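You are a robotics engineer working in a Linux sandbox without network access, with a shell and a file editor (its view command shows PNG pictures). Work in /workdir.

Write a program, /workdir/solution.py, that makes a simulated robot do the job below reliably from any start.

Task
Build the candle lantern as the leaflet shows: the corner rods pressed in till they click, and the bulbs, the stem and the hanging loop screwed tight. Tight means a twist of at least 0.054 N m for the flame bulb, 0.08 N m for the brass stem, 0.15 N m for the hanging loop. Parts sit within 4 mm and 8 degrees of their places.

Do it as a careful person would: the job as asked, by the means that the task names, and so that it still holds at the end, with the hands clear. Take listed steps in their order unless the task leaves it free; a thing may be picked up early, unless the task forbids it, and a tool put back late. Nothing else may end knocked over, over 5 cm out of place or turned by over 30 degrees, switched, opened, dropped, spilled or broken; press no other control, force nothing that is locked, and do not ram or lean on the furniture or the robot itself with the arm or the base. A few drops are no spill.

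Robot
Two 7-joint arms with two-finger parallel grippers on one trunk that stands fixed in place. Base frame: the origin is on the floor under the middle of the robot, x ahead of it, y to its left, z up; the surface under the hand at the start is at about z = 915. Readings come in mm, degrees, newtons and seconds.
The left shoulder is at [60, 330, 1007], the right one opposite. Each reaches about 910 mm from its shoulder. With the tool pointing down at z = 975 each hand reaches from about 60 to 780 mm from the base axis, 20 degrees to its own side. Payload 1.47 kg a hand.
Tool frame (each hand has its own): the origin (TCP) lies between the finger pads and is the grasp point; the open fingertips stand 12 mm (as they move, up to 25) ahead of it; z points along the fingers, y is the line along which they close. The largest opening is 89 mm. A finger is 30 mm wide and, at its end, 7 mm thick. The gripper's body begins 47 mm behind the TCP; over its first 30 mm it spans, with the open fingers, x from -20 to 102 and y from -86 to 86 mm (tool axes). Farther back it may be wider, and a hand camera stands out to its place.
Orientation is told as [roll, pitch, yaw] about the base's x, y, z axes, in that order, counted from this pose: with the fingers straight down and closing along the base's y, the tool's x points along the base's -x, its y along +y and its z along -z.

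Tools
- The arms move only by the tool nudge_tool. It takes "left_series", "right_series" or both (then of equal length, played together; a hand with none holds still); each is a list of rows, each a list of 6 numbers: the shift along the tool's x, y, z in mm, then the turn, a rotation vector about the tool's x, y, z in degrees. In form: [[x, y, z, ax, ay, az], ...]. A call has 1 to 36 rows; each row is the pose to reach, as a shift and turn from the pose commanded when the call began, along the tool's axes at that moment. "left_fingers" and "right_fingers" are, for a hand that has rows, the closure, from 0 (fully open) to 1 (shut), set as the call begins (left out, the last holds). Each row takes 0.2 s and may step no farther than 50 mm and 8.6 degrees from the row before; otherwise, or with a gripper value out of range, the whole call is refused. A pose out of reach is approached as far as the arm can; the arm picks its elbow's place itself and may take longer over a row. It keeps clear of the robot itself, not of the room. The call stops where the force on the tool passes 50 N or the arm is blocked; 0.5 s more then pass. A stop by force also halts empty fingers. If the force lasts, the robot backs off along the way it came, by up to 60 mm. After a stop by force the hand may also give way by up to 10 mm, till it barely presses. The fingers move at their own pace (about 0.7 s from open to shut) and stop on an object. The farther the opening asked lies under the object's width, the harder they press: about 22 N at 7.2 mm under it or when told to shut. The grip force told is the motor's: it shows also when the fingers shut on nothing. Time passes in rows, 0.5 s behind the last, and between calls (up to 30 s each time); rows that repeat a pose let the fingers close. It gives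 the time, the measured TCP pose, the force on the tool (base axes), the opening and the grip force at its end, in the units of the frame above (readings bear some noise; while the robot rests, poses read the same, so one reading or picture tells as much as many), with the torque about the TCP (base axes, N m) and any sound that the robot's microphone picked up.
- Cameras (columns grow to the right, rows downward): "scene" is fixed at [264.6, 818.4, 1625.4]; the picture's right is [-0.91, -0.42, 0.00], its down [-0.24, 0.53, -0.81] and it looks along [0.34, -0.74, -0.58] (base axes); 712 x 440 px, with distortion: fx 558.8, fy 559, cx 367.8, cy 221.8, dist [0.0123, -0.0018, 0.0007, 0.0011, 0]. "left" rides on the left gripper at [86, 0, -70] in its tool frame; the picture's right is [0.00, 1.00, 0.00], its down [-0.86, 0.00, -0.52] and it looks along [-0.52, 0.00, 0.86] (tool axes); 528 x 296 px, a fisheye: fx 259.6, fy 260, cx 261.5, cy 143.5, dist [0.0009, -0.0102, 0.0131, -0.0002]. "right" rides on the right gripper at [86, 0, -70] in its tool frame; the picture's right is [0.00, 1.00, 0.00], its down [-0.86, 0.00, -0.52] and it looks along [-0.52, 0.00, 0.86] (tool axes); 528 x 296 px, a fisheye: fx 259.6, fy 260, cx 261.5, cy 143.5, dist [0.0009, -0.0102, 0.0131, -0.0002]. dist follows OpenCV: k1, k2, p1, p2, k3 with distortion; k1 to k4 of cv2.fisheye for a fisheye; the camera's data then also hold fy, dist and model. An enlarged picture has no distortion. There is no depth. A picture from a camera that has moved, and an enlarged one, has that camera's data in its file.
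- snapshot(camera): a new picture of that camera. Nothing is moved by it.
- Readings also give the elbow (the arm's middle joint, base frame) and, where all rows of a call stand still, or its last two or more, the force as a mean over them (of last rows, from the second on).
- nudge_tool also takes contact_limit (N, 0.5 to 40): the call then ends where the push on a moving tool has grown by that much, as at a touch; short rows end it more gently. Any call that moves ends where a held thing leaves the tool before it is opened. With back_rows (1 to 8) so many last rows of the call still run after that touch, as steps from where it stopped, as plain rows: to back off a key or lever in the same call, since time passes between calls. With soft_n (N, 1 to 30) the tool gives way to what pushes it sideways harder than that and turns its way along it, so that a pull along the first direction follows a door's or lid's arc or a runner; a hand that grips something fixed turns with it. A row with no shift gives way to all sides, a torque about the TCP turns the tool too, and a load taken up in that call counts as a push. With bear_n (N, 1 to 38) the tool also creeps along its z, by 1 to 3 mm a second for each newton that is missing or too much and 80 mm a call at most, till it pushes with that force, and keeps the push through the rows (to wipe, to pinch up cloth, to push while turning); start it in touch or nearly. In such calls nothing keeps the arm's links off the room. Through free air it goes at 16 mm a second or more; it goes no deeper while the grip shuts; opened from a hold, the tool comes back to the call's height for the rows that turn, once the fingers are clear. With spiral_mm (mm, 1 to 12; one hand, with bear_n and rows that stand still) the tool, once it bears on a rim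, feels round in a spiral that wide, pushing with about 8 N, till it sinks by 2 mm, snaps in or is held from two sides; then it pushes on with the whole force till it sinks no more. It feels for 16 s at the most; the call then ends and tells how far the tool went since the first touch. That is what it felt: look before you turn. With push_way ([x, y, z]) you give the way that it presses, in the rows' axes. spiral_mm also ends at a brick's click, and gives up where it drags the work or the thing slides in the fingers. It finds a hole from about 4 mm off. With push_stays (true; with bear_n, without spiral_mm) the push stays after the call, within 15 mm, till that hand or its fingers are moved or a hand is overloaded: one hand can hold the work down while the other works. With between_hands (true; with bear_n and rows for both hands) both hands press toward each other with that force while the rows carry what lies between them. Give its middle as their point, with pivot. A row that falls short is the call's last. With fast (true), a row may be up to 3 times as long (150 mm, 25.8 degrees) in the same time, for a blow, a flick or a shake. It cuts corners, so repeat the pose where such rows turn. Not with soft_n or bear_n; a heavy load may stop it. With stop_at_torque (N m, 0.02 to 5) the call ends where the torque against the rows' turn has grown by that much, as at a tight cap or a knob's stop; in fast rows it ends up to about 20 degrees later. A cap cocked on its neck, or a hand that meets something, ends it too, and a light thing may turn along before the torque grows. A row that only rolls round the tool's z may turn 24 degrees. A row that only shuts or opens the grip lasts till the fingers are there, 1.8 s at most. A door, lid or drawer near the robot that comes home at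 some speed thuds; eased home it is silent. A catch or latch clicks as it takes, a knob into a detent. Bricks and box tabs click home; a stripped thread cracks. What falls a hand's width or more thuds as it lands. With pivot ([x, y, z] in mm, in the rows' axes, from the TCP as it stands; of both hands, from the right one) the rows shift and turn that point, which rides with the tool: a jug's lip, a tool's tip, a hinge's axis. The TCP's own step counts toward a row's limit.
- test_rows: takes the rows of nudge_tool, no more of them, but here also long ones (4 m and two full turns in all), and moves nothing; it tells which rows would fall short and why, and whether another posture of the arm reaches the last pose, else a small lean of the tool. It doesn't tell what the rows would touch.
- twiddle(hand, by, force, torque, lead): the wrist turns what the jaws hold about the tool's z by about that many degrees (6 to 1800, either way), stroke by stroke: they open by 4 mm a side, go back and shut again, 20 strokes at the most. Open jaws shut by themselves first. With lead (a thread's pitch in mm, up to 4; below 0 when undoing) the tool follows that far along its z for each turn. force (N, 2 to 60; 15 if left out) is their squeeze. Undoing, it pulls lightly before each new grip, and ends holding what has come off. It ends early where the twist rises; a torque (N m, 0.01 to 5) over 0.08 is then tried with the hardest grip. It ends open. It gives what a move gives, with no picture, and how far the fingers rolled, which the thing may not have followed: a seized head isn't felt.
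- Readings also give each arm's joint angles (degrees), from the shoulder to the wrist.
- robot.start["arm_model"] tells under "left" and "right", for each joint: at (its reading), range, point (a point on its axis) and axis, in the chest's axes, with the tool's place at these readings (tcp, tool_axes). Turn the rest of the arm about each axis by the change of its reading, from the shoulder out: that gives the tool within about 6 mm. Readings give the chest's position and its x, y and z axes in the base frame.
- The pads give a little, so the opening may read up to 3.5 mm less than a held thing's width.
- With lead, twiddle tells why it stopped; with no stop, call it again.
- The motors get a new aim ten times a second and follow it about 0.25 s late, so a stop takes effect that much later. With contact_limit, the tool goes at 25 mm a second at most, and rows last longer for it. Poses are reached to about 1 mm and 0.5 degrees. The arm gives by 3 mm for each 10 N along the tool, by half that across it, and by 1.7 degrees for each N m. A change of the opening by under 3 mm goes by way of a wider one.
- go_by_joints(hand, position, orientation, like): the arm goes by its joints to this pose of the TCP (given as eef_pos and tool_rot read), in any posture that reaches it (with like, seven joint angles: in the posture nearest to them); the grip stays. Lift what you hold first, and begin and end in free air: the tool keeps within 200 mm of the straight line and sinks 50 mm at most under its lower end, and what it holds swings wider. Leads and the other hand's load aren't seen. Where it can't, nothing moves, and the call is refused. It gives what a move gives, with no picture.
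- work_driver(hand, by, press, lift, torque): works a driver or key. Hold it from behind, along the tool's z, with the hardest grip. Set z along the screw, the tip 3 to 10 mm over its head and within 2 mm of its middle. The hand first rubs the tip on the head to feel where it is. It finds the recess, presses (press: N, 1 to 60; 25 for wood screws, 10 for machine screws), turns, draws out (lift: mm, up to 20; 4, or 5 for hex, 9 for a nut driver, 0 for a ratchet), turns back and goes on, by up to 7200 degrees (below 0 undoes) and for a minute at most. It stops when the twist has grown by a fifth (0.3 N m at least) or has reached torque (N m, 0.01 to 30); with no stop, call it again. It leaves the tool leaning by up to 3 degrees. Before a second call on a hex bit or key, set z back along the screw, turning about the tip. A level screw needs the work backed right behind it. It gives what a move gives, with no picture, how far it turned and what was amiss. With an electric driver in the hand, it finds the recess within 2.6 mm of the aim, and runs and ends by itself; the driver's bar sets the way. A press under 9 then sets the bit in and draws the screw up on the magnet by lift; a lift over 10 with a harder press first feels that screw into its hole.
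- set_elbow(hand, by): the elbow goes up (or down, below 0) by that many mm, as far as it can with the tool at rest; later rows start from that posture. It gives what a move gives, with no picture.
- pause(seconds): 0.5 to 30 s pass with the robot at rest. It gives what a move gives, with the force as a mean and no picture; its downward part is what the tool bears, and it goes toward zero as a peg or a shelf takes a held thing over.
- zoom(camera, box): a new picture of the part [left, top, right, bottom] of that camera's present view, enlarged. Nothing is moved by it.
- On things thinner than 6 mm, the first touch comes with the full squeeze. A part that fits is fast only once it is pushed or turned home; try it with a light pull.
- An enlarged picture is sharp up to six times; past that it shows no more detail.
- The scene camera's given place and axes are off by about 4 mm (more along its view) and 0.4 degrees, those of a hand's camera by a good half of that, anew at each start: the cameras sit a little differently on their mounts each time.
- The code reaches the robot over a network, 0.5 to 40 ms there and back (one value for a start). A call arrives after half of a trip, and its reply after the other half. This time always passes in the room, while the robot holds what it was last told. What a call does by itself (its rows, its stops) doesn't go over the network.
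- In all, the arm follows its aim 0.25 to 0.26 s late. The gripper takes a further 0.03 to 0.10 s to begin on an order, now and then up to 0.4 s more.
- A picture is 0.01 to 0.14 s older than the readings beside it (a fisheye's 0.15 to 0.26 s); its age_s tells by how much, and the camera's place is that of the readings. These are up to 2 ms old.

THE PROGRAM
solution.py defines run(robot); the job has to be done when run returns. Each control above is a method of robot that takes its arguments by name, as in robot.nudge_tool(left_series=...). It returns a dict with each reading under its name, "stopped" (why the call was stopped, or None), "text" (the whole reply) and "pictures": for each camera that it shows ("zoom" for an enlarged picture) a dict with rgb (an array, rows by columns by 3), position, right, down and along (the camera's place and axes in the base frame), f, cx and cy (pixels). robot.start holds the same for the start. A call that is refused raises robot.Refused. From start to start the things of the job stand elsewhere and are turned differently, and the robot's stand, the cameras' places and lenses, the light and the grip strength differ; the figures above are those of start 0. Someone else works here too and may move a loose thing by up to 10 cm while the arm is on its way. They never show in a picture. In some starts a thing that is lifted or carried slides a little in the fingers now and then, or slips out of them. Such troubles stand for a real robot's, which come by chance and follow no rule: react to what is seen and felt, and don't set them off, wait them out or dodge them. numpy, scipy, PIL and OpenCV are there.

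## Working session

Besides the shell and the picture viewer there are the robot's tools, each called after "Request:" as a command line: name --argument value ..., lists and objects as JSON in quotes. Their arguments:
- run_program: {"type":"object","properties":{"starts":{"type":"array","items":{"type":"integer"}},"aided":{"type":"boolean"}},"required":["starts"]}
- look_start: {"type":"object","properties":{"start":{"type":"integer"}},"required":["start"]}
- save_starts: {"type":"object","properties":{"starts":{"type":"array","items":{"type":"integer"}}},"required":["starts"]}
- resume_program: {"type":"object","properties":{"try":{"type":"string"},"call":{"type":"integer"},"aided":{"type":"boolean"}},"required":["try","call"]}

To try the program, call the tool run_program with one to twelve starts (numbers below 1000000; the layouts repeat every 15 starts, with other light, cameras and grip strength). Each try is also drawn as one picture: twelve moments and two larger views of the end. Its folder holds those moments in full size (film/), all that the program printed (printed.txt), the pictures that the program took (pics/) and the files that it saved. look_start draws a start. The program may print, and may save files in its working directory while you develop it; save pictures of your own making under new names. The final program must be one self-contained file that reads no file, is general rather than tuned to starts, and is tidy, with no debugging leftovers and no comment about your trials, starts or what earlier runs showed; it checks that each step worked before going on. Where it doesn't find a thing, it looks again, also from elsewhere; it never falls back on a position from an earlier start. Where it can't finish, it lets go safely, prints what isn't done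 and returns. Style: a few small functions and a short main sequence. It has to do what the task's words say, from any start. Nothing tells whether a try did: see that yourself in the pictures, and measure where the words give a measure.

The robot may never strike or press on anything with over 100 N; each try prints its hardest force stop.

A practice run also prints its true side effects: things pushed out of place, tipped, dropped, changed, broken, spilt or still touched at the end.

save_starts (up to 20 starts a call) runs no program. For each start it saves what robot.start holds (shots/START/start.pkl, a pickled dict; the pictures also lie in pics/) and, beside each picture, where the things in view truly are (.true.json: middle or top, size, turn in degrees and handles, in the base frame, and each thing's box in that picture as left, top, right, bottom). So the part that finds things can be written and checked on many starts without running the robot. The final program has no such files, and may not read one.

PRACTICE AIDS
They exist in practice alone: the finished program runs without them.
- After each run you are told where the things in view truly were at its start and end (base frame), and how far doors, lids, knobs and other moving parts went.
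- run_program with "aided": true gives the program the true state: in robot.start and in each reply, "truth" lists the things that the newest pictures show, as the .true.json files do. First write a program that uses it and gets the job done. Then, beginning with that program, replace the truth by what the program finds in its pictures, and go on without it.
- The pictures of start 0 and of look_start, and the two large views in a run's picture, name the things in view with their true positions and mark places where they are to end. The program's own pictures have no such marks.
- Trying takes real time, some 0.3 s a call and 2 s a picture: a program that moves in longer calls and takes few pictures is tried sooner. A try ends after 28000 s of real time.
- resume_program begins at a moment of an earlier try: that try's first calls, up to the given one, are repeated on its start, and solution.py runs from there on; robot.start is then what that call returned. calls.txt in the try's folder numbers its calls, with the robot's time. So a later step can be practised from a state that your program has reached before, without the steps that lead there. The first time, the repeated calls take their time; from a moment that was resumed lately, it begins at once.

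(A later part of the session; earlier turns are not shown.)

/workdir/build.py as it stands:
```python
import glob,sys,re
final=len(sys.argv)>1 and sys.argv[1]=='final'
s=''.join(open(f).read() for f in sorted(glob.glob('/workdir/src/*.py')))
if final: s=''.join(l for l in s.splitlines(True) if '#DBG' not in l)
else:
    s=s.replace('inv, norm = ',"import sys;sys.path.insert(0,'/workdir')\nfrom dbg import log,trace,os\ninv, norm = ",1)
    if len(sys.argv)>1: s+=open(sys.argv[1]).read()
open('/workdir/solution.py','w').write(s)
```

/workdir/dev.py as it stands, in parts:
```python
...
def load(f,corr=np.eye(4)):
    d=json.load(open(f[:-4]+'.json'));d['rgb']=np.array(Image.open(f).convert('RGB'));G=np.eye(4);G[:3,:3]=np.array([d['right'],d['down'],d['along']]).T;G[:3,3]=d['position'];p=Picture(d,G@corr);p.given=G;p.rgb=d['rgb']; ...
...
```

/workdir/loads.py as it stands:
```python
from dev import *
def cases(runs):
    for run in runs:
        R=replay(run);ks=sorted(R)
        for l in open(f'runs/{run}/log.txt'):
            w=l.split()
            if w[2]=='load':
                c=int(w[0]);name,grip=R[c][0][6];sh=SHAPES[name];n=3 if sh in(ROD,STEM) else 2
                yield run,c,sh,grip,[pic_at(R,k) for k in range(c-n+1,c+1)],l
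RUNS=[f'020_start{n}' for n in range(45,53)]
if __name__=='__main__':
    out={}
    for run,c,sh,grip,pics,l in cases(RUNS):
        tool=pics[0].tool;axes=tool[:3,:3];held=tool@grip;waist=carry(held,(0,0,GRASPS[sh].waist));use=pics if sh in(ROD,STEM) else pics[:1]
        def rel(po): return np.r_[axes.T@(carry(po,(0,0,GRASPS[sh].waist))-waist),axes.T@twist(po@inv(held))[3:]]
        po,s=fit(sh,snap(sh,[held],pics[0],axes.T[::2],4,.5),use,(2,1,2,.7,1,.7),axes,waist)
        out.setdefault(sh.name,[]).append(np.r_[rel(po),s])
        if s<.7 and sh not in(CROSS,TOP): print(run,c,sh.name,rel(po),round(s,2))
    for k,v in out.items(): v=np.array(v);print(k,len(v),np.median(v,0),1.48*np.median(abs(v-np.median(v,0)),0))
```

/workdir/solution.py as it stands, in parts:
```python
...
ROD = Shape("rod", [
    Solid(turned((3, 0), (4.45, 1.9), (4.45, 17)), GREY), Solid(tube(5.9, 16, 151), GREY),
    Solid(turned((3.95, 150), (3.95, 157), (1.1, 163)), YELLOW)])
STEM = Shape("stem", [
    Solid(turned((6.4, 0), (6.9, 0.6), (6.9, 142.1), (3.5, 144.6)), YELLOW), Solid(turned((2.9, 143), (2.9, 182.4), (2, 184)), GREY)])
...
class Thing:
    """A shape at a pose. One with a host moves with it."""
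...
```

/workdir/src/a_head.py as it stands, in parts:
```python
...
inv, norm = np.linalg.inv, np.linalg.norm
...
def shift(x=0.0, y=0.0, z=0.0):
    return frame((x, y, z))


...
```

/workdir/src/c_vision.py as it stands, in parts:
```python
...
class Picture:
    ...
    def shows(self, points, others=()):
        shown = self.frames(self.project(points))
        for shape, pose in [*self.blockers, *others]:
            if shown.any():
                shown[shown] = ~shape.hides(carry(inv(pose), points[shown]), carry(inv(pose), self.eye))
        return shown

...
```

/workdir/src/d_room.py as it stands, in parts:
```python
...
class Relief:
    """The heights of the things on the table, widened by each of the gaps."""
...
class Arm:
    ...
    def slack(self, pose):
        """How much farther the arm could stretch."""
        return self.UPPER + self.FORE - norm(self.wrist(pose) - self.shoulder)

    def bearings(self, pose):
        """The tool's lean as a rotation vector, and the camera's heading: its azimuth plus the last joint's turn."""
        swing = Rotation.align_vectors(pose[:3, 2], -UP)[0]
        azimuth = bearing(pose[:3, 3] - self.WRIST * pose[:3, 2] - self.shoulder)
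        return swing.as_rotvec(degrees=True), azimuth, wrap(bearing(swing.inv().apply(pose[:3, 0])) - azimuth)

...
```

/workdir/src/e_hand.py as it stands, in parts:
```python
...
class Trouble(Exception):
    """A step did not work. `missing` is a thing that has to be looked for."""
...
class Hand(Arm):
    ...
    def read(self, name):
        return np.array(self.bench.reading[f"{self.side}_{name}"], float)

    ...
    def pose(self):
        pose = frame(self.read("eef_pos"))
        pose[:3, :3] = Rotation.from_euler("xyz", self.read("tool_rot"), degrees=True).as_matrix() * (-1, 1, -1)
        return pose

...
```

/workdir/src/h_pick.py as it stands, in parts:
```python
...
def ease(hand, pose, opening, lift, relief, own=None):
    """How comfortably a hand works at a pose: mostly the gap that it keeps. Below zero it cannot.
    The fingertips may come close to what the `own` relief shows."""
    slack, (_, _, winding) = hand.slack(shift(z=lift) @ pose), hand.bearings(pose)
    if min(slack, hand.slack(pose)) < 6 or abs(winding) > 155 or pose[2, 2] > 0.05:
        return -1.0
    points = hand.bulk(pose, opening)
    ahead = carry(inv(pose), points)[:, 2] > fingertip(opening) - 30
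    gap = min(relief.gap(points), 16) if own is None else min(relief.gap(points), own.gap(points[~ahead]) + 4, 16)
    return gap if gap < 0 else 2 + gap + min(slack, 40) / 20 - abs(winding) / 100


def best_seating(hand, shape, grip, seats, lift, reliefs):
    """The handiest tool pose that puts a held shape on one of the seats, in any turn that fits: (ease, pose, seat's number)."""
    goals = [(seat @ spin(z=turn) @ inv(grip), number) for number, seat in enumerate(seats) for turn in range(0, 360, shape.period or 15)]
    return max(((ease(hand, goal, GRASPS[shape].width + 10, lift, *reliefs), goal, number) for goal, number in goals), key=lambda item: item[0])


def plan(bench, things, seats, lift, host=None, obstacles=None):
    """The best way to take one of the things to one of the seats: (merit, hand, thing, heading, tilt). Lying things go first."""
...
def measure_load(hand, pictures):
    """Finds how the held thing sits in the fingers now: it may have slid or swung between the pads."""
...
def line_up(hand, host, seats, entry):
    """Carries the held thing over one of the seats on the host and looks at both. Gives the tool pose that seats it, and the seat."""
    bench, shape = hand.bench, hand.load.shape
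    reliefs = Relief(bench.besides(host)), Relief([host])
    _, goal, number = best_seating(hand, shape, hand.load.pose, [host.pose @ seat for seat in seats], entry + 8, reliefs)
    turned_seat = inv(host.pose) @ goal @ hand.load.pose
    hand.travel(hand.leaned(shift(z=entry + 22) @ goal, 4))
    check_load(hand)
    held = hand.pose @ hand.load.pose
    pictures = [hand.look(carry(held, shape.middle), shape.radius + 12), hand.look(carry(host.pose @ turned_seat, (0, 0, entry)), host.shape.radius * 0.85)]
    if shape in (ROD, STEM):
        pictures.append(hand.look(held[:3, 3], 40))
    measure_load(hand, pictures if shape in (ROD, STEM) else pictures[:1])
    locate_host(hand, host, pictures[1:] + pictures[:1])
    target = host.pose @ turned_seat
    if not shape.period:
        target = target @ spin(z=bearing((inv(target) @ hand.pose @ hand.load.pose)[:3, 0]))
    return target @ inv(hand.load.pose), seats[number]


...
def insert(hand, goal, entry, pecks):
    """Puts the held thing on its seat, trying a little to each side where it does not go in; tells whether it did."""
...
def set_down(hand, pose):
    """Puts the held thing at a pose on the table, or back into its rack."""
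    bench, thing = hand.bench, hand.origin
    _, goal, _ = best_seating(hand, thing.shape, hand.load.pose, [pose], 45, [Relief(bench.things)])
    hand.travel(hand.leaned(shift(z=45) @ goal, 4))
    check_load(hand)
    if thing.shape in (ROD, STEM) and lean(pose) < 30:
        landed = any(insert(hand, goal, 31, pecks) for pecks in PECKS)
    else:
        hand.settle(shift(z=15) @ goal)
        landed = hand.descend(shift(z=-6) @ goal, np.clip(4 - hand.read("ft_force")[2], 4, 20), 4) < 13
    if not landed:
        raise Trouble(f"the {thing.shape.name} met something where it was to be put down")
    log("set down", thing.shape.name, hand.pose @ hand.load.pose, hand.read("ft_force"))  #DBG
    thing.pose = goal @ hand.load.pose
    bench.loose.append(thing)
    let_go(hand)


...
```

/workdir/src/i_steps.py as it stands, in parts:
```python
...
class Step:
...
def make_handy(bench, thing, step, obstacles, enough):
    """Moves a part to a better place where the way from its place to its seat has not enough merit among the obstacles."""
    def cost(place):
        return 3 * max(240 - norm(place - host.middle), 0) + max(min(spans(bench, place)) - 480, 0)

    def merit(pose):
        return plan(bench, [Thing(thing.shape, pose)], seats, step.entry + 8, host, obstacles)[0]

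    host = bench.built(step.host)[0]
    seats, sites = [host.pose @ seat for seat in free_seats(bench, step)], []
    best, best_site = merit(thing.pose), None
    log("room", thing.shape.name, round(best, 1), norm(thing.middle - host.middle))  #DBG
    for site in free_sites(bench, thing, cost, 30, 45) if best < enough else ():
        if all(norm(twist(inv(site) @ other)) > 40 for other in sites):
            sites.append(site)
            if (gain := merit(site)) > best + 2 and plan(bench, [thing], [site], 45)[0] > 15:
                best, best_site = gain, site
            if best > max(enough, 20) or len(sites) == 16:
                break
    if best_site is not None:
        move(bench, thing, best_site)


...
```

```bash
cd /workdir && python3 - <<'EOF'
def sub(f,a,b,n=1):
    s=open(f).read(); assert s.count(a)>=1,(f,a); open(f,'w').write(s.replace(a,b) if n==0 else s.replace(a,b,n))
sub('src/i_steps.py','''            if (gain := merit(site)) > best + 2 and plan(bench, [thing], [site], 45)[0] > 15:
''','''            if (gain := min(merit(site), plan(bench, [thing], [site], 45)[0])) > best + 2:
''')
sub('src/h_pick.py','''    """How comfortably a hand works at a pose: mostly the gap that it keeps. Below zero it cannot.
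    The fingertips may come close to what the `own` relief shows."""
    slack, (_, _, winding) = hand.slack(shift(z=lift) @ pose), hand.bearings(pose)
    if min(slack, hand.slack(pose)) < 6 or abs(winding) > 155 or pose[2, 2] > 0.05:
        return -1.0
''','''    """How comfortably a hand works at a pose: mostly the gap that it keeps. Below zero it is at its limit, and at -1 it cannot.
    The fingertips may come close to what the `own` relief shows."""
    slack, (_, _, winding) = min(hand.slack(shift(z=lift) @ pose), hand.slack(pose)), hand.bearings(pose)
    if slack < 0 or abs(winding) > 155 or pose[2, 2] > 0.1:
        return -1.0
''')
sub('src/h_pick.py','''    return gap if gap < 0 else 2 + gap + min(slack, 40) / 20 - abs(winding) / 100
''','''    return min(gap, slack / 7 - 1) if gap < 0 or slack < 7 else 2 + gap + min(slack, 40) / 20 - abs(winding) / 100
''')
sub('src/h_pick.py','''    _, goal, number = best_seating(hand, shape, hand.load.pose, [host.pose @ seat for seat in seats], entry + 8, reliefs)
''','''    comfort, goal, number = best_seating(hand, shape, hand.load.pose, [host.pose @ seat for seat in seats], entry + 8, reliefs)
    if comfort <= -1:
        raise Trouble(f"the {shape.name} cannot be brought to its place as it is held")
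''')
sub('src/h_pick.py','''    _, goal, _ = best_seating(hand, thing.shape, hand.load.pose, [pose], 45, [Relief(bench.things)])
''','''    comfort, goal, _ = best_seating(hand, thing.shape, hand.load.pose, [pose], 45, [Relief(bench.things)])
    goal = goal if comfort > 0 or pose is not thing.pose else pose @ inv(hand.load.pose)
''')
EOF
python3 build.py && (python3 mock.py 0 1 2 3 4 5 6 7 > /tmp/m0 & python3 mock.py 8 9 10 11 12 13 14 > /tmp/m6; wait; cat /tmp/m0 /tmp/m6 | sed -e 's/room [a-z ]* [0-9.-]* [0-9.]*; //g' -e 's/ l0.0> \[[^]]*\]/>/g')
```

```text
The lantern is built.
== 0 41 s
base 30.8 left 180 0; set down base <535.0,125.0,-5.9 y126.0>; spacer 32.6 left 240 0; cross 28.8 left 270 0; sleeve 30 left 270 0; sleeve 30 left 60 0; sleeve 29.4 right 315 0; sleeve 24.6 right 210 20; bulb 13.8 left 180 -60; set down bulb <345.0,-48.5,10.7 y-31.3 l96.0> [-0.3 0.6 -0.5]; bulb 22.5 left -165 -40; bulb 31.3 left 315 0; bulb 28 right 240 6; bulb 24.2 left 285 -20; rod 30.8 right 60 0; rod 30.8 right 60 0; rod 25.3 right 315 20; rod 24.2 right 330 28; stem 26.6 right 0 20; top frame 31.9 left 90 0; rosette 30.2 left 120 0; loop 29.9 left 0 0
The lantern is built.
== 1 40 s
base 30.9 left 270 0; set down base <390.0,135.0,-5.9 y91.0>; rosette 32.1 left 315 0; set down rosette <430.0,-115.0,-4.0 y-13.0>; loop 23.4 left 0 28; set down loop <545.0,330.0,-4.0 y37.0>; spacer 31.6 left 225 0; cross 28.7 left 90 0; sleeve 30 left 255 0; sleeve 30 right 150 0; sleeve 30 right 315 0; sleeve 29.9 right 180 0; bulb 31.2 right 30 0; bulb 31.2 right 315 0; bulb 31.2 right 165 0; bulb 31.1 right 150 0; rod 27.1 right 60 6; rod 27.2 right 315 6; rod 26.6 right 45 12; rod 26.3 right 0 12; stem 28.4 right 45 6; top frame 32.1 left 0 0; rosette 30.4 left 330 0; loop 30.2 left 0 0
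The lantern is built.
== 2 31 s
loop 30.6 left 180 0; set down loop <480.0,-105.0,-3.9 y74.0>; spacer 28.1 left 345 12; cross 28.8 left 270 0; sleeve 30 right 150 0; sleeve 26.6 left 240 6; sleeve 25.7 right 45 12; sleeve 24 right 180 20; bulb 31.4 left 30 0; bulb 31.3 left 315 0; bulb 31.1 right 195 0; bulb 30.4 left 180 0; rod 30.9 right 60 0; rod 30.8 right 60 0; rod 25.5 right 45 20; rod 25.4 right 45 20; stem 26.8 right 15 12; top frame 32 left 90 0; rosette 30.4 left 60 0; loop 31 left 180 0
The lantern is built.
== 3 36 s
base 27.6 right 0 6; set down base <425.0,65.0,-5.9 y49.0>; loop 28.5 left 180 0; set down loop <465.0,-170.0,-3.9 y111.0>; spacer 28.9 left 315 0; cross 28.7 left 90 0; sleeve 30 right 0 0; sleeve 30 right 30 0; sleeve 30 right 105 0; sleeve 29.8 right 120 0; bulb 22.2 right 180 -40; bulb 31.4 left 15 0; bulb 31.2 right 0 0; bulb 30.6 right 60 0; rod 30.8 right 60 0; rod 30.8 right 60 0; rod 30.8 right 315 0; rod 30.7 right 300 0; stem 31.9 right 315 0; top frame 32.1 left 90 0; rosette 29.9 right 210 0; loop 30 left 180 0
The lantern is built.
== 4 41 s
spacer 32.3 left 75 0; cross 28.9 left 90 0; sleeve 30 left 150 0; sleeve 30 right 75 0; sleeve 30 left 135 0; sleeve 25.4 right 180 12; bulb 31.4 left 195 0; bulb 31.4 right 285 0; bulb 31.3 left 270 0; bulb 26.2 left 150 12; rod 30.8 right 60 0; rod 30.4 right 60 0; rod 26.9 right 45 12; rod 25.3 left 300 20; stem 26.8 right 15 12; top frame 31.9 left 180 0; rosette 30.4 left 195 0; loop 26.1 left 180 12
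The lantern is built.
== 5 45 s
loop 24.5 left 180 20; set down loop <510.0,-165.0,-3.9 y-175.0>; spacer 32.7 left 210 0; cross 28.9 left 0 0; sleeve 30 left 180 0; sleeve 30 left 30 0; sleeve 26.6 left 345 6; sleeve 25.7 left 240 12; bulb 31.4 left 15 0; bulb 31.3 left 30 0; bulb 31.3 left 90 0; bulb 27.1 right 345 12; rod 30.8 right 60 0; rod 27.7 right 45 6; rod 27.7 right 45 6; rod 27.4 left 315 6; stem 26.8 right 0 12; top frame 31.9 left 270 0; rosette 30.2 left 150 0; loop 26.6 left 180 6
The lantern is built.
== 6 52 s
base 30.9 left 90 0; set down base <485.0,35.0,-5.9 y-89.0>; rosette 32.6 left 150 0; set down rosette <530.0,395.0,-4.0 y163.0>; loop 22.4 right 180 36; set down loop <550.0,280.0,-3.9 y-138.0>; spacer 29.3 right 285 6; cross 28.8 left 180 0; sleeve 30 right 285 0; sleeve 30 right 345 0; sleeve 28.9 right 285 0; sleeve 24 right 60 28; bulb 14.3 left 180 -60; set down bulb <353.5,-183.7,10.7 y-14.3 l96.0> [-0.5 0.2 0.9]; bulb 21.5 left -165 -40; bulb 31.4 left 90 0; bulb 30.7 right 330 0; bulb 29.3 right 285 0; rod 30.7 right 60 0; rod 30.6 right 60 0; rod 30.5 right 60 0; rod 27.7 right 0 6; stem 30.6 right 0 0; top frame 31.9 left 180 0; rosette 30.3 left 210 0; loop 29.9 left 180 0
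Trying again: no hand can take the loop to its place.
Trying again: no loop was found.
Trying again: no loop was found.
Trying again: no loop was found.
Trying again: no loop was found.
Gave up: no loop was found. Not done: loop.
== 7 63 s
base 30.7 left 90 0; set down base <505.0,45.0,-5.9 y-152.0>; rosette 31.6 left 30 0; set down rosette <375.0,245.0,-4.0 y-79.0>; spacer 32.7 left 60 0; cross 28.7 left 180 0; sleeve 30 right 30 0; sleeve 30 right 15 0; sleeve 29.9 right 195 0; sleeve 29.8 right 315 0; bulb 31.4 left 330 0; bulb 31.4 right 255 0; bulb 31.3 right 45 0; bulb 29.7 right 285 0; rod 30.8 right 60 0; rod 30.8 right 60 0; rod 27.8 right 45 6; rod 27.7 right 0 6; stem 31.6 right 45 0; top frame 31.8 left 180 0; rosette 30.1 left 60 0; loop -1 None 0 0 None; TROUBLE no hand can take the loop to its place; TROUBLE no loop was found; TROUBLE no loop was found; TROUBLE no loop was found; TROUBLE no loop was found; TROUBLE no loop was found
The lantern is built.
== 8 42 s
base 31 left 270 0; set down base <400.0,40.0,-5.9 y85.0>; spacer 28.5 right 0 0; cross 28.8 left 90 0; sleeve 30 left 90 0; sleeve 29.9 right 255 0; sleeve 29.9 left 0 0; sleeve 22.9 left 120 28; bulb 31.2 left 330 0; bulb 30.9 left 45 0; bulb 26.9 right 315 6; bulb 25.9 right 150 -12; rod 30.9 right 60 0; rod 30.5 right 75 0; rod 27.8 right 45 6; rod 27.5 left 315 6; stem 31.9 right 45 0; top frame 32 left 90 0; rosette 30.4 left 30 0; loop 23.1 left 0 28
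The lantern is built.
== 9 32 s
base 30.9 left 90 0; set down base <475.0,-20.0,-5.9 y-129.0>; rosette 32.7 right 195 0; set down rosette <410.0,-250.0,-4.0 y-180.0>; loop 31 left 0 0; set down loop <355.0,185.0,-4.0 y-27.0>; spacer 32.2 left 345 0; cross 28.8 left 90 0; sleeve 30 right 195 0; sleeve 30 right 315 0; sleeve 29.9 right 165 0; sleeve 29.8 right 180 0; bulb 31.2 right 75 0; bulb 31.1 right 75 0; bulb 31 right 315 0; bulb 25.7 left 285 20; rod 30.6 right 60 0; rod 30.3 right 60 0; rod 27.6 right 45 6; rod 27.3 right 15 6; stem 31.6 right 75 0; top frame 28.9 left 180 6; rosette 30.3 right 195 0; loop 29.8 right 0 0
The lantern is built.
== 10 70 s
base 30.7 left 90 0; set down base <410.0,-135.0,-5.9 y-109.0>; loop 30.9 left 0 0; set down loop <495.0,140.0,-4.0 y10.0>; spacer 32.6 left 240 0; cross 28.2 left 0 0; sleeve 30 right 75 0; sleeve 30 right 30 0; sleeve 29.9 right 225 0; sleeve 21.4 left 90 36; bulb 31.3 right 0 0; bulb 31.3 left 285 0; bulb 30.7 right 75 0; bulb 24.2 right 345 28; rod 30.8 right 60 0; rod 30.9 right 0 0; rod 30.8 right 60 0; rod 30.8 right 300 0; stem 31.9 right 315 0; top frame 27.8 left 180 12; rosette 25 left 330 -20; loop 30 right 0 0
The lantern is built.
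== 11 31 s
spacer 32.5 left 105 0; cross 28.9 left 0 0; sleeve 30 left 240 0; sleeve 30 left 240 0; sleeve 30 right 30 0; sleeve 26.8 right 210 6; bulb 31.3 right 75 0; bulb 31.3 left 150 0; bulb 31.3 right 240 0; bulb 31.3 left 195 0; rod 30.9 right 60 0; rod 30.5 right 60 0; rod 27.4 right 60 6; rod 25.6 right 60 20; stem 28.8 right 60 6; top frame 32 left 180 0; rosette 26.7 left 270 -12; loop 30 left 0 0
The lantern is built.
== 12 32 s
loop 30.6 left 180 0; set down loop <540.0,330.0,-3.9 y-96.0>; spacer 32.6 left 105 0; cross 28.7 left 270 0; sleeve 30 right 225 0; sleeve 30 left 240 0; sleeve 29.9 right 255 0; sleeve 25.5 left 330 12; bulb 31.4 right 150 0; bulb 31.4 left 150 0; bulb 31.2 left 225 0; bulb 30.3 right 345 0; rod 30.8 right 60 0; rod 30.6 right 60 0; rod 27.8 right 45 6; rod 26.3 left 315 12; stem 28.8 right 15 6; top frame 31.9 left 180 0; rosette 27.1 left 240 -12; loop 29.7 left 180 0
The lantern is built.
== 13 41 s
base 30.9 left 90 0; set down base <485.0,35.0,-5.9 y-91.0>; spacer 32.7 left 105 0; cross 28.7 left 90 0; sleeve 30 right 195 0; sleeve 30 right 225 0; sleeve 29.8 right 60 0; sleeve 25.3 right 45 12; bulb 31.4 left 255 0; bulb 31.3 right 240 0; bulb 31.3 right 315 0; bulb 23.4 right 210 28; rod 30.8 right 60 0; rod 30.8 right 60 0; rod 30.6 right 60 0; rod 27.8 right 15 6; stem 31.8 right 45 0; top frame 31.9 left 270 0; rosette 27 left 315 6; loop 24 left 180 20
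The lantern is built.
== 14 42 s
base 30.9 left 90 0; set down base <485.0,35.0,-5.9 y-92.0>; spacer 29.5 left 285 6; cross 28.9 left 270 0; sleeve 29.9 left 225 0; sleeve 29.8 left 180 0; sleeve 29.8 right 225 0; sleeve 26.8 left 30 6; bulb 31.3 right 75 0; bulb 31 right 75 0; bulb 29.3 right 225 0; bulb 24.3 right 60 6; rod 30.8 right 60 0; rod 30.6 right 75 0; rod 30.5 right 60 0; rod 27.6 right 0 6; stem 31.7 right 60 0; top frame 31.8 left 180 0; rosette 30.3 left 90 0; loop 24.7 left 180 20
```

```bash
cd /workdir && python3 - <<'EOF'
def sub(f,a,b,n=1):
    s=open(f).read(); assert s.count(a)>=1,(f,a); open(f,'w').write(s.replace(a,b) if n==0 else s.replace(a,b,n))
sub('src/h_pick.py','''    goal = goal if comfort > 0 or pose is not thing.pose else pose @ inv(hand.load.pose)
''','''    goal = goal if comfort > -1 else pose @ inv(hand.load.pose)
''')
EOF
python3 build.py && python3 -m pyflakes solution.py 2>&1 | head; python3 - <<'EOF'
import sys;sys.path.insert(0,'/workdir')
from loads import *
class H: pass
n=0;t=time.time()
for run,c,sh,grip,pics,l in cases(['020_start49','020_start52']):
    if run.endswith('49') and c<330: continue
    h=H();h.pose=pics[0].tool;h.load=Thing(sh,grip)
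    measure_load(h,pics if sh in(ROD,STEM) else pics[:1]);n+=1
print((time.time()-t)/n);
EOF
```

```text
python3.13: No module named pyflakes
 slid? 0.77 0.95 [-0.48 -0.03 6.8 -0.06 0.74 0.09]
load rod [-0.84 -0.02 6.26 -0.06 -1.18 -0.01] 0.95
 slid? 0.8 0.93 [-1.23 0.03 7.5 -0.2 2 0.05]
load rod [-0.55 0.02 6.54 -0.22 -0.47 -0.01] 0.93
 slid? 0.83 0.92 [-1.87 -0.01 6.75 -0.55 0.39 0.08]
load rod [-3.3 -0.02 6.86 -0.5 -0.49 -0.09] 0.92
 slid? 0.83 0.91 [-2.18 -0.01 7.15 -0.25 0.71 0.03]
load rod [-6.59 0.03 13.2 -0.19 0.96 -0.1] 0.91
load spacer [-0.29 -0.05 1.08 -0.15 -0.43 0] 0.97
load spacer [0.1 -0.04 -2.46 -0.34 -0.2 0.14] 0.97
load spacer [0.95 -0.01 -1.72 -0.07 -0.37 0.03] 0.97
0.647749526160104
```

Request:
run_program --starts '[53,54,55,56,57,58,59,60]'

```text
start 53: the program did not end by itself; ended at 76 s after 48 calls; force stops 0; side effects: none; picture: runs/024_start53/film.png
truly, at the start (base frame, mm): lantern base middle [623.0, 223.0, 951.0], turned 85.0 degrees; brass spacer middle [403.0, 149.0, 926.0], turned 55.0 degrees; candle arm cross middle [657.0, 496.0, 945.0], turned -55.0 degrees; candle sleeve middle [330.0, -148.0, 937.0], turned -152.0 degrees; candle sleeve middle [298.0, 109.0, 937.0], turned -21.0 degrees; candle sleeve middle [767.0, 0.0, 937.0], turned -148.0 degrees; candle sleeve middle [485.0, -174.0, 937.0], turned 137.0 degrees; arched top frame middle [441.0, 512.0, 945.0], turned -26.0 degrees; brass rosette middle [350.0, 230.0, 919.0], turned -51.0 degrees; flame bulb middle [345.0, 151.0, 944.0], turned -131.0 degrees; corner rod middle [614.0, 13.0, 1004.0], turned 178.0 degrees; flame bulb middle [503.0, 14.0, 944.0], turned -130.0 degrees; corner rod middle [613.0, -37.0, 1004.0], turned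 178.0 degrees; flame bulb middle [697.0, -77.0, 944.0], turned 85.0 degrees; corner rod middle [611.0, -87.0, 1004.0], turned 178.0 degrees; flame bulb middle [504.0, -71.0, 944.0], turned -66.0 degrees
truly, at the end (base frame, mm): lantern base middle [623.0, 223.0, 951.0], turned 85.0 degrees; brass spacer middle [403.0, 149.0, 926.0], turned 55.0 degrees; candle arm cross middle [657.0, 496.0, 945.0], turned -55.0 degrees; candle sleeve middle [330.0, -148.0, 937.0], turned -152.0 degrees; candle sleeve middle [298.0, 109.0, 937.0], turned -21.0 degrees; candle sleeve middle [767.0, 0.0, 937.0], turned -148.0 degrees; candle sleeve middle [485.0, -174.0, 937.0], turned 137.0 degrees; arched top frame middle [441.0, 512.0, 945.0], turned -26.0 degrees; brass rosette middle [350.0, 230.0, 919.0], turned -51.0 degrees; flame bulb middle [345.0, 151.0, 944.0], turned -131.0 degrees; corner rod middle [614.0, 13.0, 1004.0], turned 178.0 degrees; flame bulb middle [503.0, 14.0, 944.0], turned -130.0 degrees; corner rod middle [613.0, -37.0, 1004.0], turned 178.0 degrees; flame bulb middle [697.0, -77.0, 944.0], turned 85.0 degrees; corner rod middle [611.0, -87.0, 1004.0], turned 178.0 degrees; flame bulb middle [504.0, -71.0, 944.0], turned -66.0 degrees

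start 54: the program ran to its end; ended at 1948 s after 1250 calls; force stops 0; side effects: none; picture: runs/024_start54/film.png
truly, at the start (base frame, mm): lantern base middle [579.0, -24.0, 951.0], turned -102.0 degrees; brass spacer middle [662.0, 141.0, 926.0], turned -27.0 degrees; candle arm cross middle [666.0, 260.0, 945.0], turned -75.0 degrees; candle sleeve middle [350.0, -245.0, 937.0], turned 68.0 degrees; candle sleeve middle [551.0, -327.0, 937.0], turned -145.0 degrees; candle sleeve middle [430.0, -110.0, 937.0], turned -114.0 degrees; candle sleeve middle [342.0, -400.0, 937.0], turned 151.0 degrees; arched top frame middle [451.0, 268.0, 945.0], turned -151.0 degrees; brass rosette middle [358.0, -84.0, 919.0], turned -165.0 degrees; flame bulb middle [742.0, 39.0, 944.0], turned 72.0 degrees; corner rod middle [688.0, -165.0, 1004.0], turned 169.0 degrees; flame bulb middle [495.0, -362.0, 944.0], turned 28.0 degrees; corner rod middle [678.0, -214.0, 1004.0], turned 169.0 degrees; flame bulb middle [497.0, 122.0, 944.0], turned 25.0 degrees; corner rod middle [669.0, -264.0, 1004.0], turned 169.0 degrees; flame bulb middle [562.0, -238.0, 944.0], turned -63.0 degrees
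truly, at the end (base frame, mm): lantern base middle [481.0, -21.0, 951.0], turned -130.0 degrees; brass spacer middle [482.0, -20.0, 935.0], turned -106.0 degrees; candle arm cross middle [481.0, -21.0, 976.0], turned -129.0 degrees; candle sleeve middle [510.0, 15.0, 983.0], turned 83.0 degrees; candle sleeve middle [516.0, -49.0, 983.0], turned -152.0 degrees; candle sleeve middle [445.0, 9.0, 983.0], turned -123.0 degrees; candle sleeve middle [452.0, -56.0, 983.0], turned -163.0 degrees; arched top frame middle [482.0, -21.0, 1111.0], turned 140.0 degrees; brass rosette middle [482.0, -21.0, 1145.0], turned -168.0 degrees; flame bulb middle [517.0, -49.0, 1024.0], turned -158.0 degrees; corner rod middle [473.0, 72.0, 1012.0], turned -152.0 degrees; flame bulb middle [452.0, -57.0, 1024.0], turned -74.0 degrees; corner rod middle [574.0, -12.0, 1012.0], turned 169.0 degrees; flame bulb middle [445.0, 8.0, 1024.0], turned -160.0 degrees; corner rod middle [388.0, -29.0, 1012.0], turned 156.0 degrees; flame bulb middle [510.0, 15.0, 1024.0], turned 112.0 degrees
Trying again: the stem slipped out of the fingers.
Trying again: the stem is not where it was.
The lantern is built.

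start 55: the program ran to its end; ended at 1546 s after 919 calls; force stops 0; side effects: none; picture: runs/024_start55/film.png
truly, at the start (base frame, mm): lantern base middle [625.0, 37.0, 951.0], turned -73.0 degrees; brass spacer middle [533.0, 184.0, 926.0], turned 138.0 degrees; candle arm cross middle [712.0, 309.0, 945.0], turned 5.0 degrees; candle sleeve middle [790.0, -2.0, 937.0], turned -108.0 degrees; candle sleeve middle [540.0, -129.0, 937.0], turned -50.0 degrees; candle sleeve middle [493.0, -363.0, 937.0], turned -31.0 degrees; candle sleeve middle [454.0, -44.0, 937.0], turned -156.0 degrees; arched top frame middle [530.0, 344.0, 945.0], turned -159.0 degrees; brass rosette middle [768.0, 63.0, 919.0], turned -142.0 degrees; flame bulb middle [473.0, 53.0, 944.0], turned 64.0 degrees; corner rod middle [622.0, -157.0, 1004.0], turned -176.0 degrees; flame bulb middle [809.0, -131.0, 944.0], turned 58.0 degrees; corner rod middle [625.0, -207.0, 1004.0], turned -176.0 degrees; flame bulb middle [550.0, -288.0, 944.0], turned 155.0 degrees; corner rod middle [628.0, -257.0, 1004.0], turned -176.0 degrees; flame bulb middle [382.0, 43.0, 944.0], turned 8.0 degrees
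truly, at the end (base frame, mm): lantern base middle [390.0, 158.0, 951.0], turned -91.0 degrees; brass spacer middle [389.0, 158.0, 935.0], turned 67.0 degrees; candle arm cross middle [390.0, 158.0, 976.0], turned -3.0 degrees; candle sleeve middle [392.0, 204.0, 983.0], turned -75.0 degrees; candle sleeve middle [436.0, 156.0, 983.0], turned -20.0 degrees; candle sleeve middle [344.0, 161.0, 983.0], turned 27.0 degrees; candle sleeve middle [387.0, 112.0, 983.0], turned -141.0 degrees; arched top frame middle [389.0, 158.0, 1111.0], turned 178.0 degrees; brass rosette middle [390.0, 158.0, 1145.0], turned 83.0 degrees; flame bulb middle [344.0, 161.0, 1024.0], turned -105.0 degrees; corner rod middle [322.0, 94.0, 1011.0], turned -121.0 degrees; flame bulb middle [392.0, 204.0, 1024.0], turned -51.0 degrees; corner rod middle [454.0, 91.0, 1012.0], turned 170.0 degrees; flame bulb middle [436.0, 156.0, 1024.0], turned -111.0 degrees; corner rod middle [325.0, 226.0, 1012.0], turned 177.0 degrees; flame bulb middle [387.0, 112.0, 1024.0], turned -131.0 degrees
The lantern is built.

start 56: the program ran to its end; ended at 1752 s after 1187 calls; force stops 0; side effects: none; picture: runs/024_start56/film.png
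truly, at the start (base frame, mm): lantern base middle [455.0, 135.0, 951.0], turned 80.0 degrees; brass spacer middle [671.0, 159.0, 926.0], turned -173.0 degrees; candle arm cross middle [661.0, 357.0, 945.0], turned -2.0 degrees; candle sleeve middle [347.0, 4.0, 937.0], turned 71.0 degrees; candle sleeve middle [499.0, 6.0, 937.0], turned 12.0 degrees; candle sleeve middle [578.0, 102.0, 937.0], turned 97.0 degrees; candle sleeve middle [475.0, -255.0, 937.0], turned 162.0 degrees; arched top frame middle [471.0, 398.0, 945.0], turned 165.0 degrees; brass rosette middle [744.0, 128.0, 919.0], turned -133.0 degrees; flame bulb middle [326.0, -89.0, 944.0], turned -9.0 degrees; corner rod middle [658.0, -15.0, 1004.0], turned 162.0 degrees; flame bulb middle [682.0, 212.0, 944.0], turned 170.0 degrees; corner rod middle [642.0, -62.0, 1004.0], turned 162.0 degrees; flame bulb middle [332.0, -205.0, 944.0], turned 58.0 degrees; corner rod middle [627.0, -110.0, 1004.0], turned 162.0 degrees; flame bulb middle [514.0, -91.0, 944.0], turned 177.0 degrees
truly, at the end (base frame, mm): lantern base middle [467.0, 140.0, 951.0], turned 85.0 degrees; brass spacer middle [466.0, 140.0, 935.0], turned 125.0 degrees; candle arm cross middle [467.0, 140.0, 976.0], turned -5.0 degrees; candle sleeve middle [421.0, 144.0, 983.0], turned 82.0 degrees; candle sleeve middle [463.0, 94.0, 983.0], turned 22.0 degrees; candle sleeve middle [513.0, 136.0, 983.0], turned 97.0 degrees; candle sleeve middle [470.0, 185.0, 983.0], turned -177.0 degrees; arched top frame middle [467.0, 140.0, 1111.0], turned 175.0 degrees; brass rosette middle [468.0, 140.0, 1145.0], turned -161.0 degrees; flame bulb middle [421.0, 144.0, 1024.0], turned -131.0 degrees; corner rod middle [539.0, 200.0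, 1012.0], turned -172.0 degrees; flame bulb middle [463.0, 94.0, 1024.0], turned -114.0 degrees; corner rod middle [408.0, 212.0, 1012.0], turned 175.0 degrees; flame bulb middle [471.0, 186.0, 1024.0], turned -65.0 degrees; corner rod middle [395.0, 81.0, 1012.0], turned 177.0 degrees; flame bulb middle [512.0, 136.0, 1024.0], turned 36.0 degrees
Trying again: the loop did not come tight.
The lantern is built.

start 57: the program ran to its end; ended at 1862 s after 1277 calls; force stops 0; side effects: none; picture: runs/024_start57/film.png
truly, at the start (base frame, mm): lantern base middle [514.0, 94.0, 951.0], turned -102.0 degrees; brass spacer middle [603.0, 231.0, 926.0], turned -118.0 degrees; candle arm cross middle [659.0, 379.0, 945.0], turned 70.0 degrees; candle sleeve middle [355.0, -264.0, 937.0], turned 145.0 degrees; candle sleeve middle [344.0, 144.0, 937.0], turned 84.0 degrees; candle sleeve middle [732.0, 88.0, 937.0], turned 10.0 degrees; candle sleeve middle [518.0, -258.0, 937.0], turned 84.0 degrees; arched top frame middle [405.0, 339.0, 945.0], turned -163.0 degrees; brass rosette middle [539.0, 229.0, 919.0], turned 166.0 degrees; flame bulb middle [513.0, -323.0, 944.0], turned -161.0 degrees; corner rod middle [626.0, -44.0, 1004.0], turned 179.0 degrees; flame bulb middle [333.0, -35.0, 944.0], turned 141.0 degrees; corner rod middle [625.0, -93.0, 1004.0], turned 179.0 degrees; flame bulb middle [521.0, -181.0, 944.0], turned 66.0 degrees; corner rod middle [623.0, -143.0, 1004.0], turned 179.0 degrees; flame bulb middle [512.0, -127.0, 944.0], turned 67.0 degrees
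truly, at the end (base frame, mm): lantern base middle [517.0, 98.0, 951.0], turned -102.0 degrees; brass spacer middle [518.0, 98.0, 935.0], turned 169.0 degrees; candle arm cross middle [517.0, 97.0, 976.0], turned 78.0 degrees; candle sleeve middle [472.0, 107.0, 983.0], turned 179.0 degrees; candle sleeve middle [562.0, 88.0, 983.0], turned 88.0 degrees; candle sleeve middle [526.0, 142.0, 983.0], turned -3.0 degrees; candle sleeve middle [508.0, 53.0, 983.0], turned 156.0 degrees; arched top frame middle [517.0, 98.0, 1111.0], turned 168.0 degrees; brass rosette middle [517.0, 98.0, 1145.0], turned 154.0 degrees; flame bulb middle [527.0, 142.0, 1024.0], turned 11.0 degrees; corner rod middle [595.0, 149.0, 1012.0], turned -174.0 degrees; flame bulb middle [508.0, 52.0, 1024.0], turned -74.0 degrees; corner rod middle [466.0, 176.0, 1012.0], turned -173.0 degrees; flame bulb middle [562.0, 88.0, 1024.0], turned -177.0 degrees; corner rod middle [568.0, 19.0, 1012.0], turned 154.0 degrees; flame bulb middle [472.0, 107.0, 1024.0], turned -143.0 degrees
The lantern is built.

start 58: the program ran to its end; ended at 1362 s after 684 calls; force stops 0; side effects: none; picture: runs/024_start58/film.png
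truly, at the start (base frame, mm): lantern base middle [521.0, 26.0, 951.0], turned -91.0 degrees; brass spacer middle [360.0, 22.0, 926.0], turned -153.0 degrees; candle arm cross middle [617.0, 262.0, 945.0], turned -131.0 degrees; candle sleeve middle [515.0, -142.0, 937.0], turned -89.0 degrees; candle sleeve middle [451.0, -352.0, 937.0], turned 160.0 degrees; candle sleeve middle [749.0, -125.0, 937.0], turned -35.0 degrees; candle sleeve middle [521.0, -360.0, 937.0], turned 125.0 degrees; arched top frame middle [421.0, 209.0, 945.0], turned 84.0 degrees; brass rosette middle [667.0, 9.0, 919.0], turned -40.0 degrees; flame bulb middle [546.0, -184.0, 944.0], turned 109.0 degrees; corner rod middle [635.0, -108.0, 1004.0], turned 180.0 degrees; flame bulb middle [335.0, -219.0, 944.0], turned 49.0 degrees; corner rod middle [635.0, -158.0, 1004.0], turned 180.0 degrees; flame bulb middle [502.0, -260.0, 944.0], turned 171.0 degrees; corner rod middle [635.0, -208.0, 1004.0], turned 180.0 degrees; flame bulb middle [799.0, -123.0, 944.0], turned -173.0 degrees
truly, at the end (base frame, mm): lantern base middle [486.0, 35.0, 951.0], turned -93.0 degrees; brass spacer middle [487.0, 35.0, 935.0], turned 65.0 degrees; candle arm cross middle [486.0, 35.0, 976.0], turned -93.0 degrees; candle sleeve middle [488.0, 82.0, 983.0], turned -18.0 degrees; candle sleeve middle [532.0, 33.0, 983.0], turned -173.0 degrees; candle sleeve middle [484.0, -11.0, 983.0], turned 4.0 degrees; candle sleeve middle [441.0, 37.0, 983.0], turned 175.0 degrees; arched top frame middle [486.0, 35.0, 1111.0], turned 87.0 degrees; brass rosette middle [486.0, 36.0, 1145.0], turned 17.0 degrees; flame bulb middle [484.0, -11.0, 1024.0], turned -90.0 degrees; corner rod middle [556.0,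 97.0, 1012.0], turned -163.0 degrees; flame bulb middle [532.0, 33.0, 1024.0], turned -118.0 degrees; corner rod middle [424.0, 105.0, 1012.0], turned 166.0 degrees; flame bulb middle [489.0, 81.0, 1024.0], turned 90.0 degrees; corner rod middle [416.0, -27.0, 1012.0], turned 161.0 degrees; flame bulb middle [440.0, 38.0, 1024.0], turned 49.0 degrees
The loop was felt to go into its place, but could not be seen there.
Trying again: the loop did not come tight.
Trying again: the loop did not come tight.
Trying again: the loop did not come tight.
Trying again: the loop did not come tight.
Trying again: the loop did not come tight.
Gave up: the loop did not come tight. Not done: loop.

start 59: the program ran to its end; ended at 1386 s after 803 calls; force stops 0; side effects: none; picture: runs/024_start59/film.png
truly, at the start (base frame, mm): lantern base middle [550.0, 71.0, 951.0], turned -92.0 degrees; brass spacer middle [711.0, 120.0, 926.0], turned 63.0 degrees; candle arm cross middle [676.0, 231.0, 945.0], turned 83.0 degrees; candle sleeve middle [385.0, 17.0, 937.0], turned 176.0 degrees; candle sleeve middle [671.0, 54.0, 937.0], turned -48.0 degrees; candle sleeve middle [424.0, -72.0, 937.0], turned 62.0 degrees; candle sleeve middle [543.0, -252.0, 937.0], turned -174.0 degrees; arched top frame middle [416.0, 332.0, 945.0], turned -148.0 degrees; brass rosette middle [325.0, -145.0, 919.0], turned -152.0 degrees; flame bulb middle [572.0, -138.0, 944.0], turned -71.0 degrees; corner rod middle [645.0, -119.0, 1004.0], turned 179.0 degrees; flame bulb middle [726.0, -148.0, 944.0], turned -40.0 degrees; corner rod middle [644.0, -169.0, 1004.0], turned 179.0 degrees; flame bulb middle [521.0, -193.0, 944.0], turned -31.0 degrees; corner rod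 middle [643.0, -219.0, 1004.0], turned 179.0 degrees; flame bulb middle [433.0, 142.0, 944.0], turned 17.0 degrees
truly, at the end (base frame, mm): lantern base middle [486.0, 30.0, 951.0], turned -92.0 degrees; brass spacer middle [485.0, 31.0, 935.0], turned -13.0 degrees; candle arm cross middle [486.0, 30.0, 976.0], turned 86.0 degrees; candle sleeve middle [488.0, 75.0, 983.0], turned 150.0 degrees; candle sleeve middle [482.0, -16.0, 983.0], turned -49.0 degrees; candle sleeve middle [531.0, 27.0, 983.0], turned 100.0 degrees; candle sleeve middle [440.0, 33.0, 983.0], turned 165.0 degrees; arched top frame middle [485.0, 30.0, 1111.0], turned 178.0 degrees; brass rosette middle [485.0, 30.0, 1145.0], turned -127.0 degrees; flame bulb middle [531.0, 27.0, 1024.0], turned -7.0 degrees; corner rod middle [554.0, 94.0, 1012.0], turned -150.0 degrees; flame bulb middle [482.0, -16.0, 1024.0], turned 125.0 degrees; corner rod middle [422.0, 99.0, 1012.0], turned 170.0 degrees; flame bulb middle [440.0, 33.0, 1024.0], turned 106.0 degrees; corner rod middle [417.0, -33.0, 1012.0], turned 161.0 degrees; flame bulb middle [489.0, 76.0, 1024.0], turned 163.0 degrees
The lantern is built.

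start 60: the program ran to its end; ended at 1670 s after 1048 calls; force stops 0; side effects: none; picture: runs/024_start60/film.png
truly, at the start (base frame, mm): lantern base middle [600.0, 50.0, 951.0], turned -171.0 degrees; brass spacer middle [586.0, 245.0, 926.0], turned 155.0 degrees; candle arm cross middle [676.0, 362.0, 945.0], turned 72.0 degrees; candle sleeve middle [344.0, 124.0, 937.0], turned -101.0 degrees; candle sleeve middle [754.0, -149.0, 937.0], turned 163.0 degrees; candle sleeve middle [324.0, -123.0, 937.0], turned 28.0 degrees; candle sleeve middle [534.0, -293.0, 937.0], turned -87.0 degrees; arched top frame middle [440.0, 296.0, 945.0], turned -89.0 degrees; brass rosette middle [385.0, 61.0, 919.0], turned 153.0 degrees; flame bulb middle [389.0, 66.0, 934.0], turned 35.0 degrees; corner rod middle [596.0, -131.0, 1004.0], turned -174.0 degrees; flame bulb middle [491.0, -214.0, 944.0], turned -177.0 degrees; corner rod middle [601.0, -180.0, 1004.0], turned -174.0 degrees; flame bulb middle [413.0, -68.0, 944.0], turned -41.0 degrees; corner rod middle [606.0, -230.0, 1004.0], turned -174.0 degrees; flame bulb middle [469.0, 49.0, 944.0], turned -50.0 degrees
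truly, at the end (base frame, mm): lantern base middle [535.0, 129.0, 951.0], turned 126.0 degrees; brass spacer middle [536.0, 129.0, 935.0], turned -17.0 degrees; candle arm cross middle [535.0, 129.0, 976.0], turned 36.0 degrees; candle sleeve middle [562.0, 92.0, 983.0], turned -86.0 degrees; candle sleeve middle [572.0, 156.0, 983.0], turned -168.0 degrees; candle sleeve middle [508.0, 166.0, 983.0], turned 71.0 degrees; candle sleeve middle [498.0, 103.0, 983.0], turned 174.0 degrees; arched top frame middle [535.0, 130.0, 1111.0], turned -144.0 degrees; brass rosette middle [535.0, 129.0, 1145.0], turned 162.0 degrees; flame bulb middle [508.0, 166.0, 1024.0], turned 165.0 degrees; corner rod middle [521.0, 37.0, 1012.0], turned 157.0 degrees; flame bulb middle [498.0, 102.0, 1024.0], turned -5.0 degrees; corner rod middle [443.0, 143.0, 1012.0], turned 176.0 degrees; flame bulb middle [572.0, 156.0, 1024.0], turned -168.0 degrees; corner rod middle [627.0, 115.0, 1012.0], turned -69.0 degrees; flame bulb middle [562.0, 92.0, 1024.0], turned 83.0 degrees
Trying again: the left hand was stopped on its way: it fell short.
The lantern is built.
```

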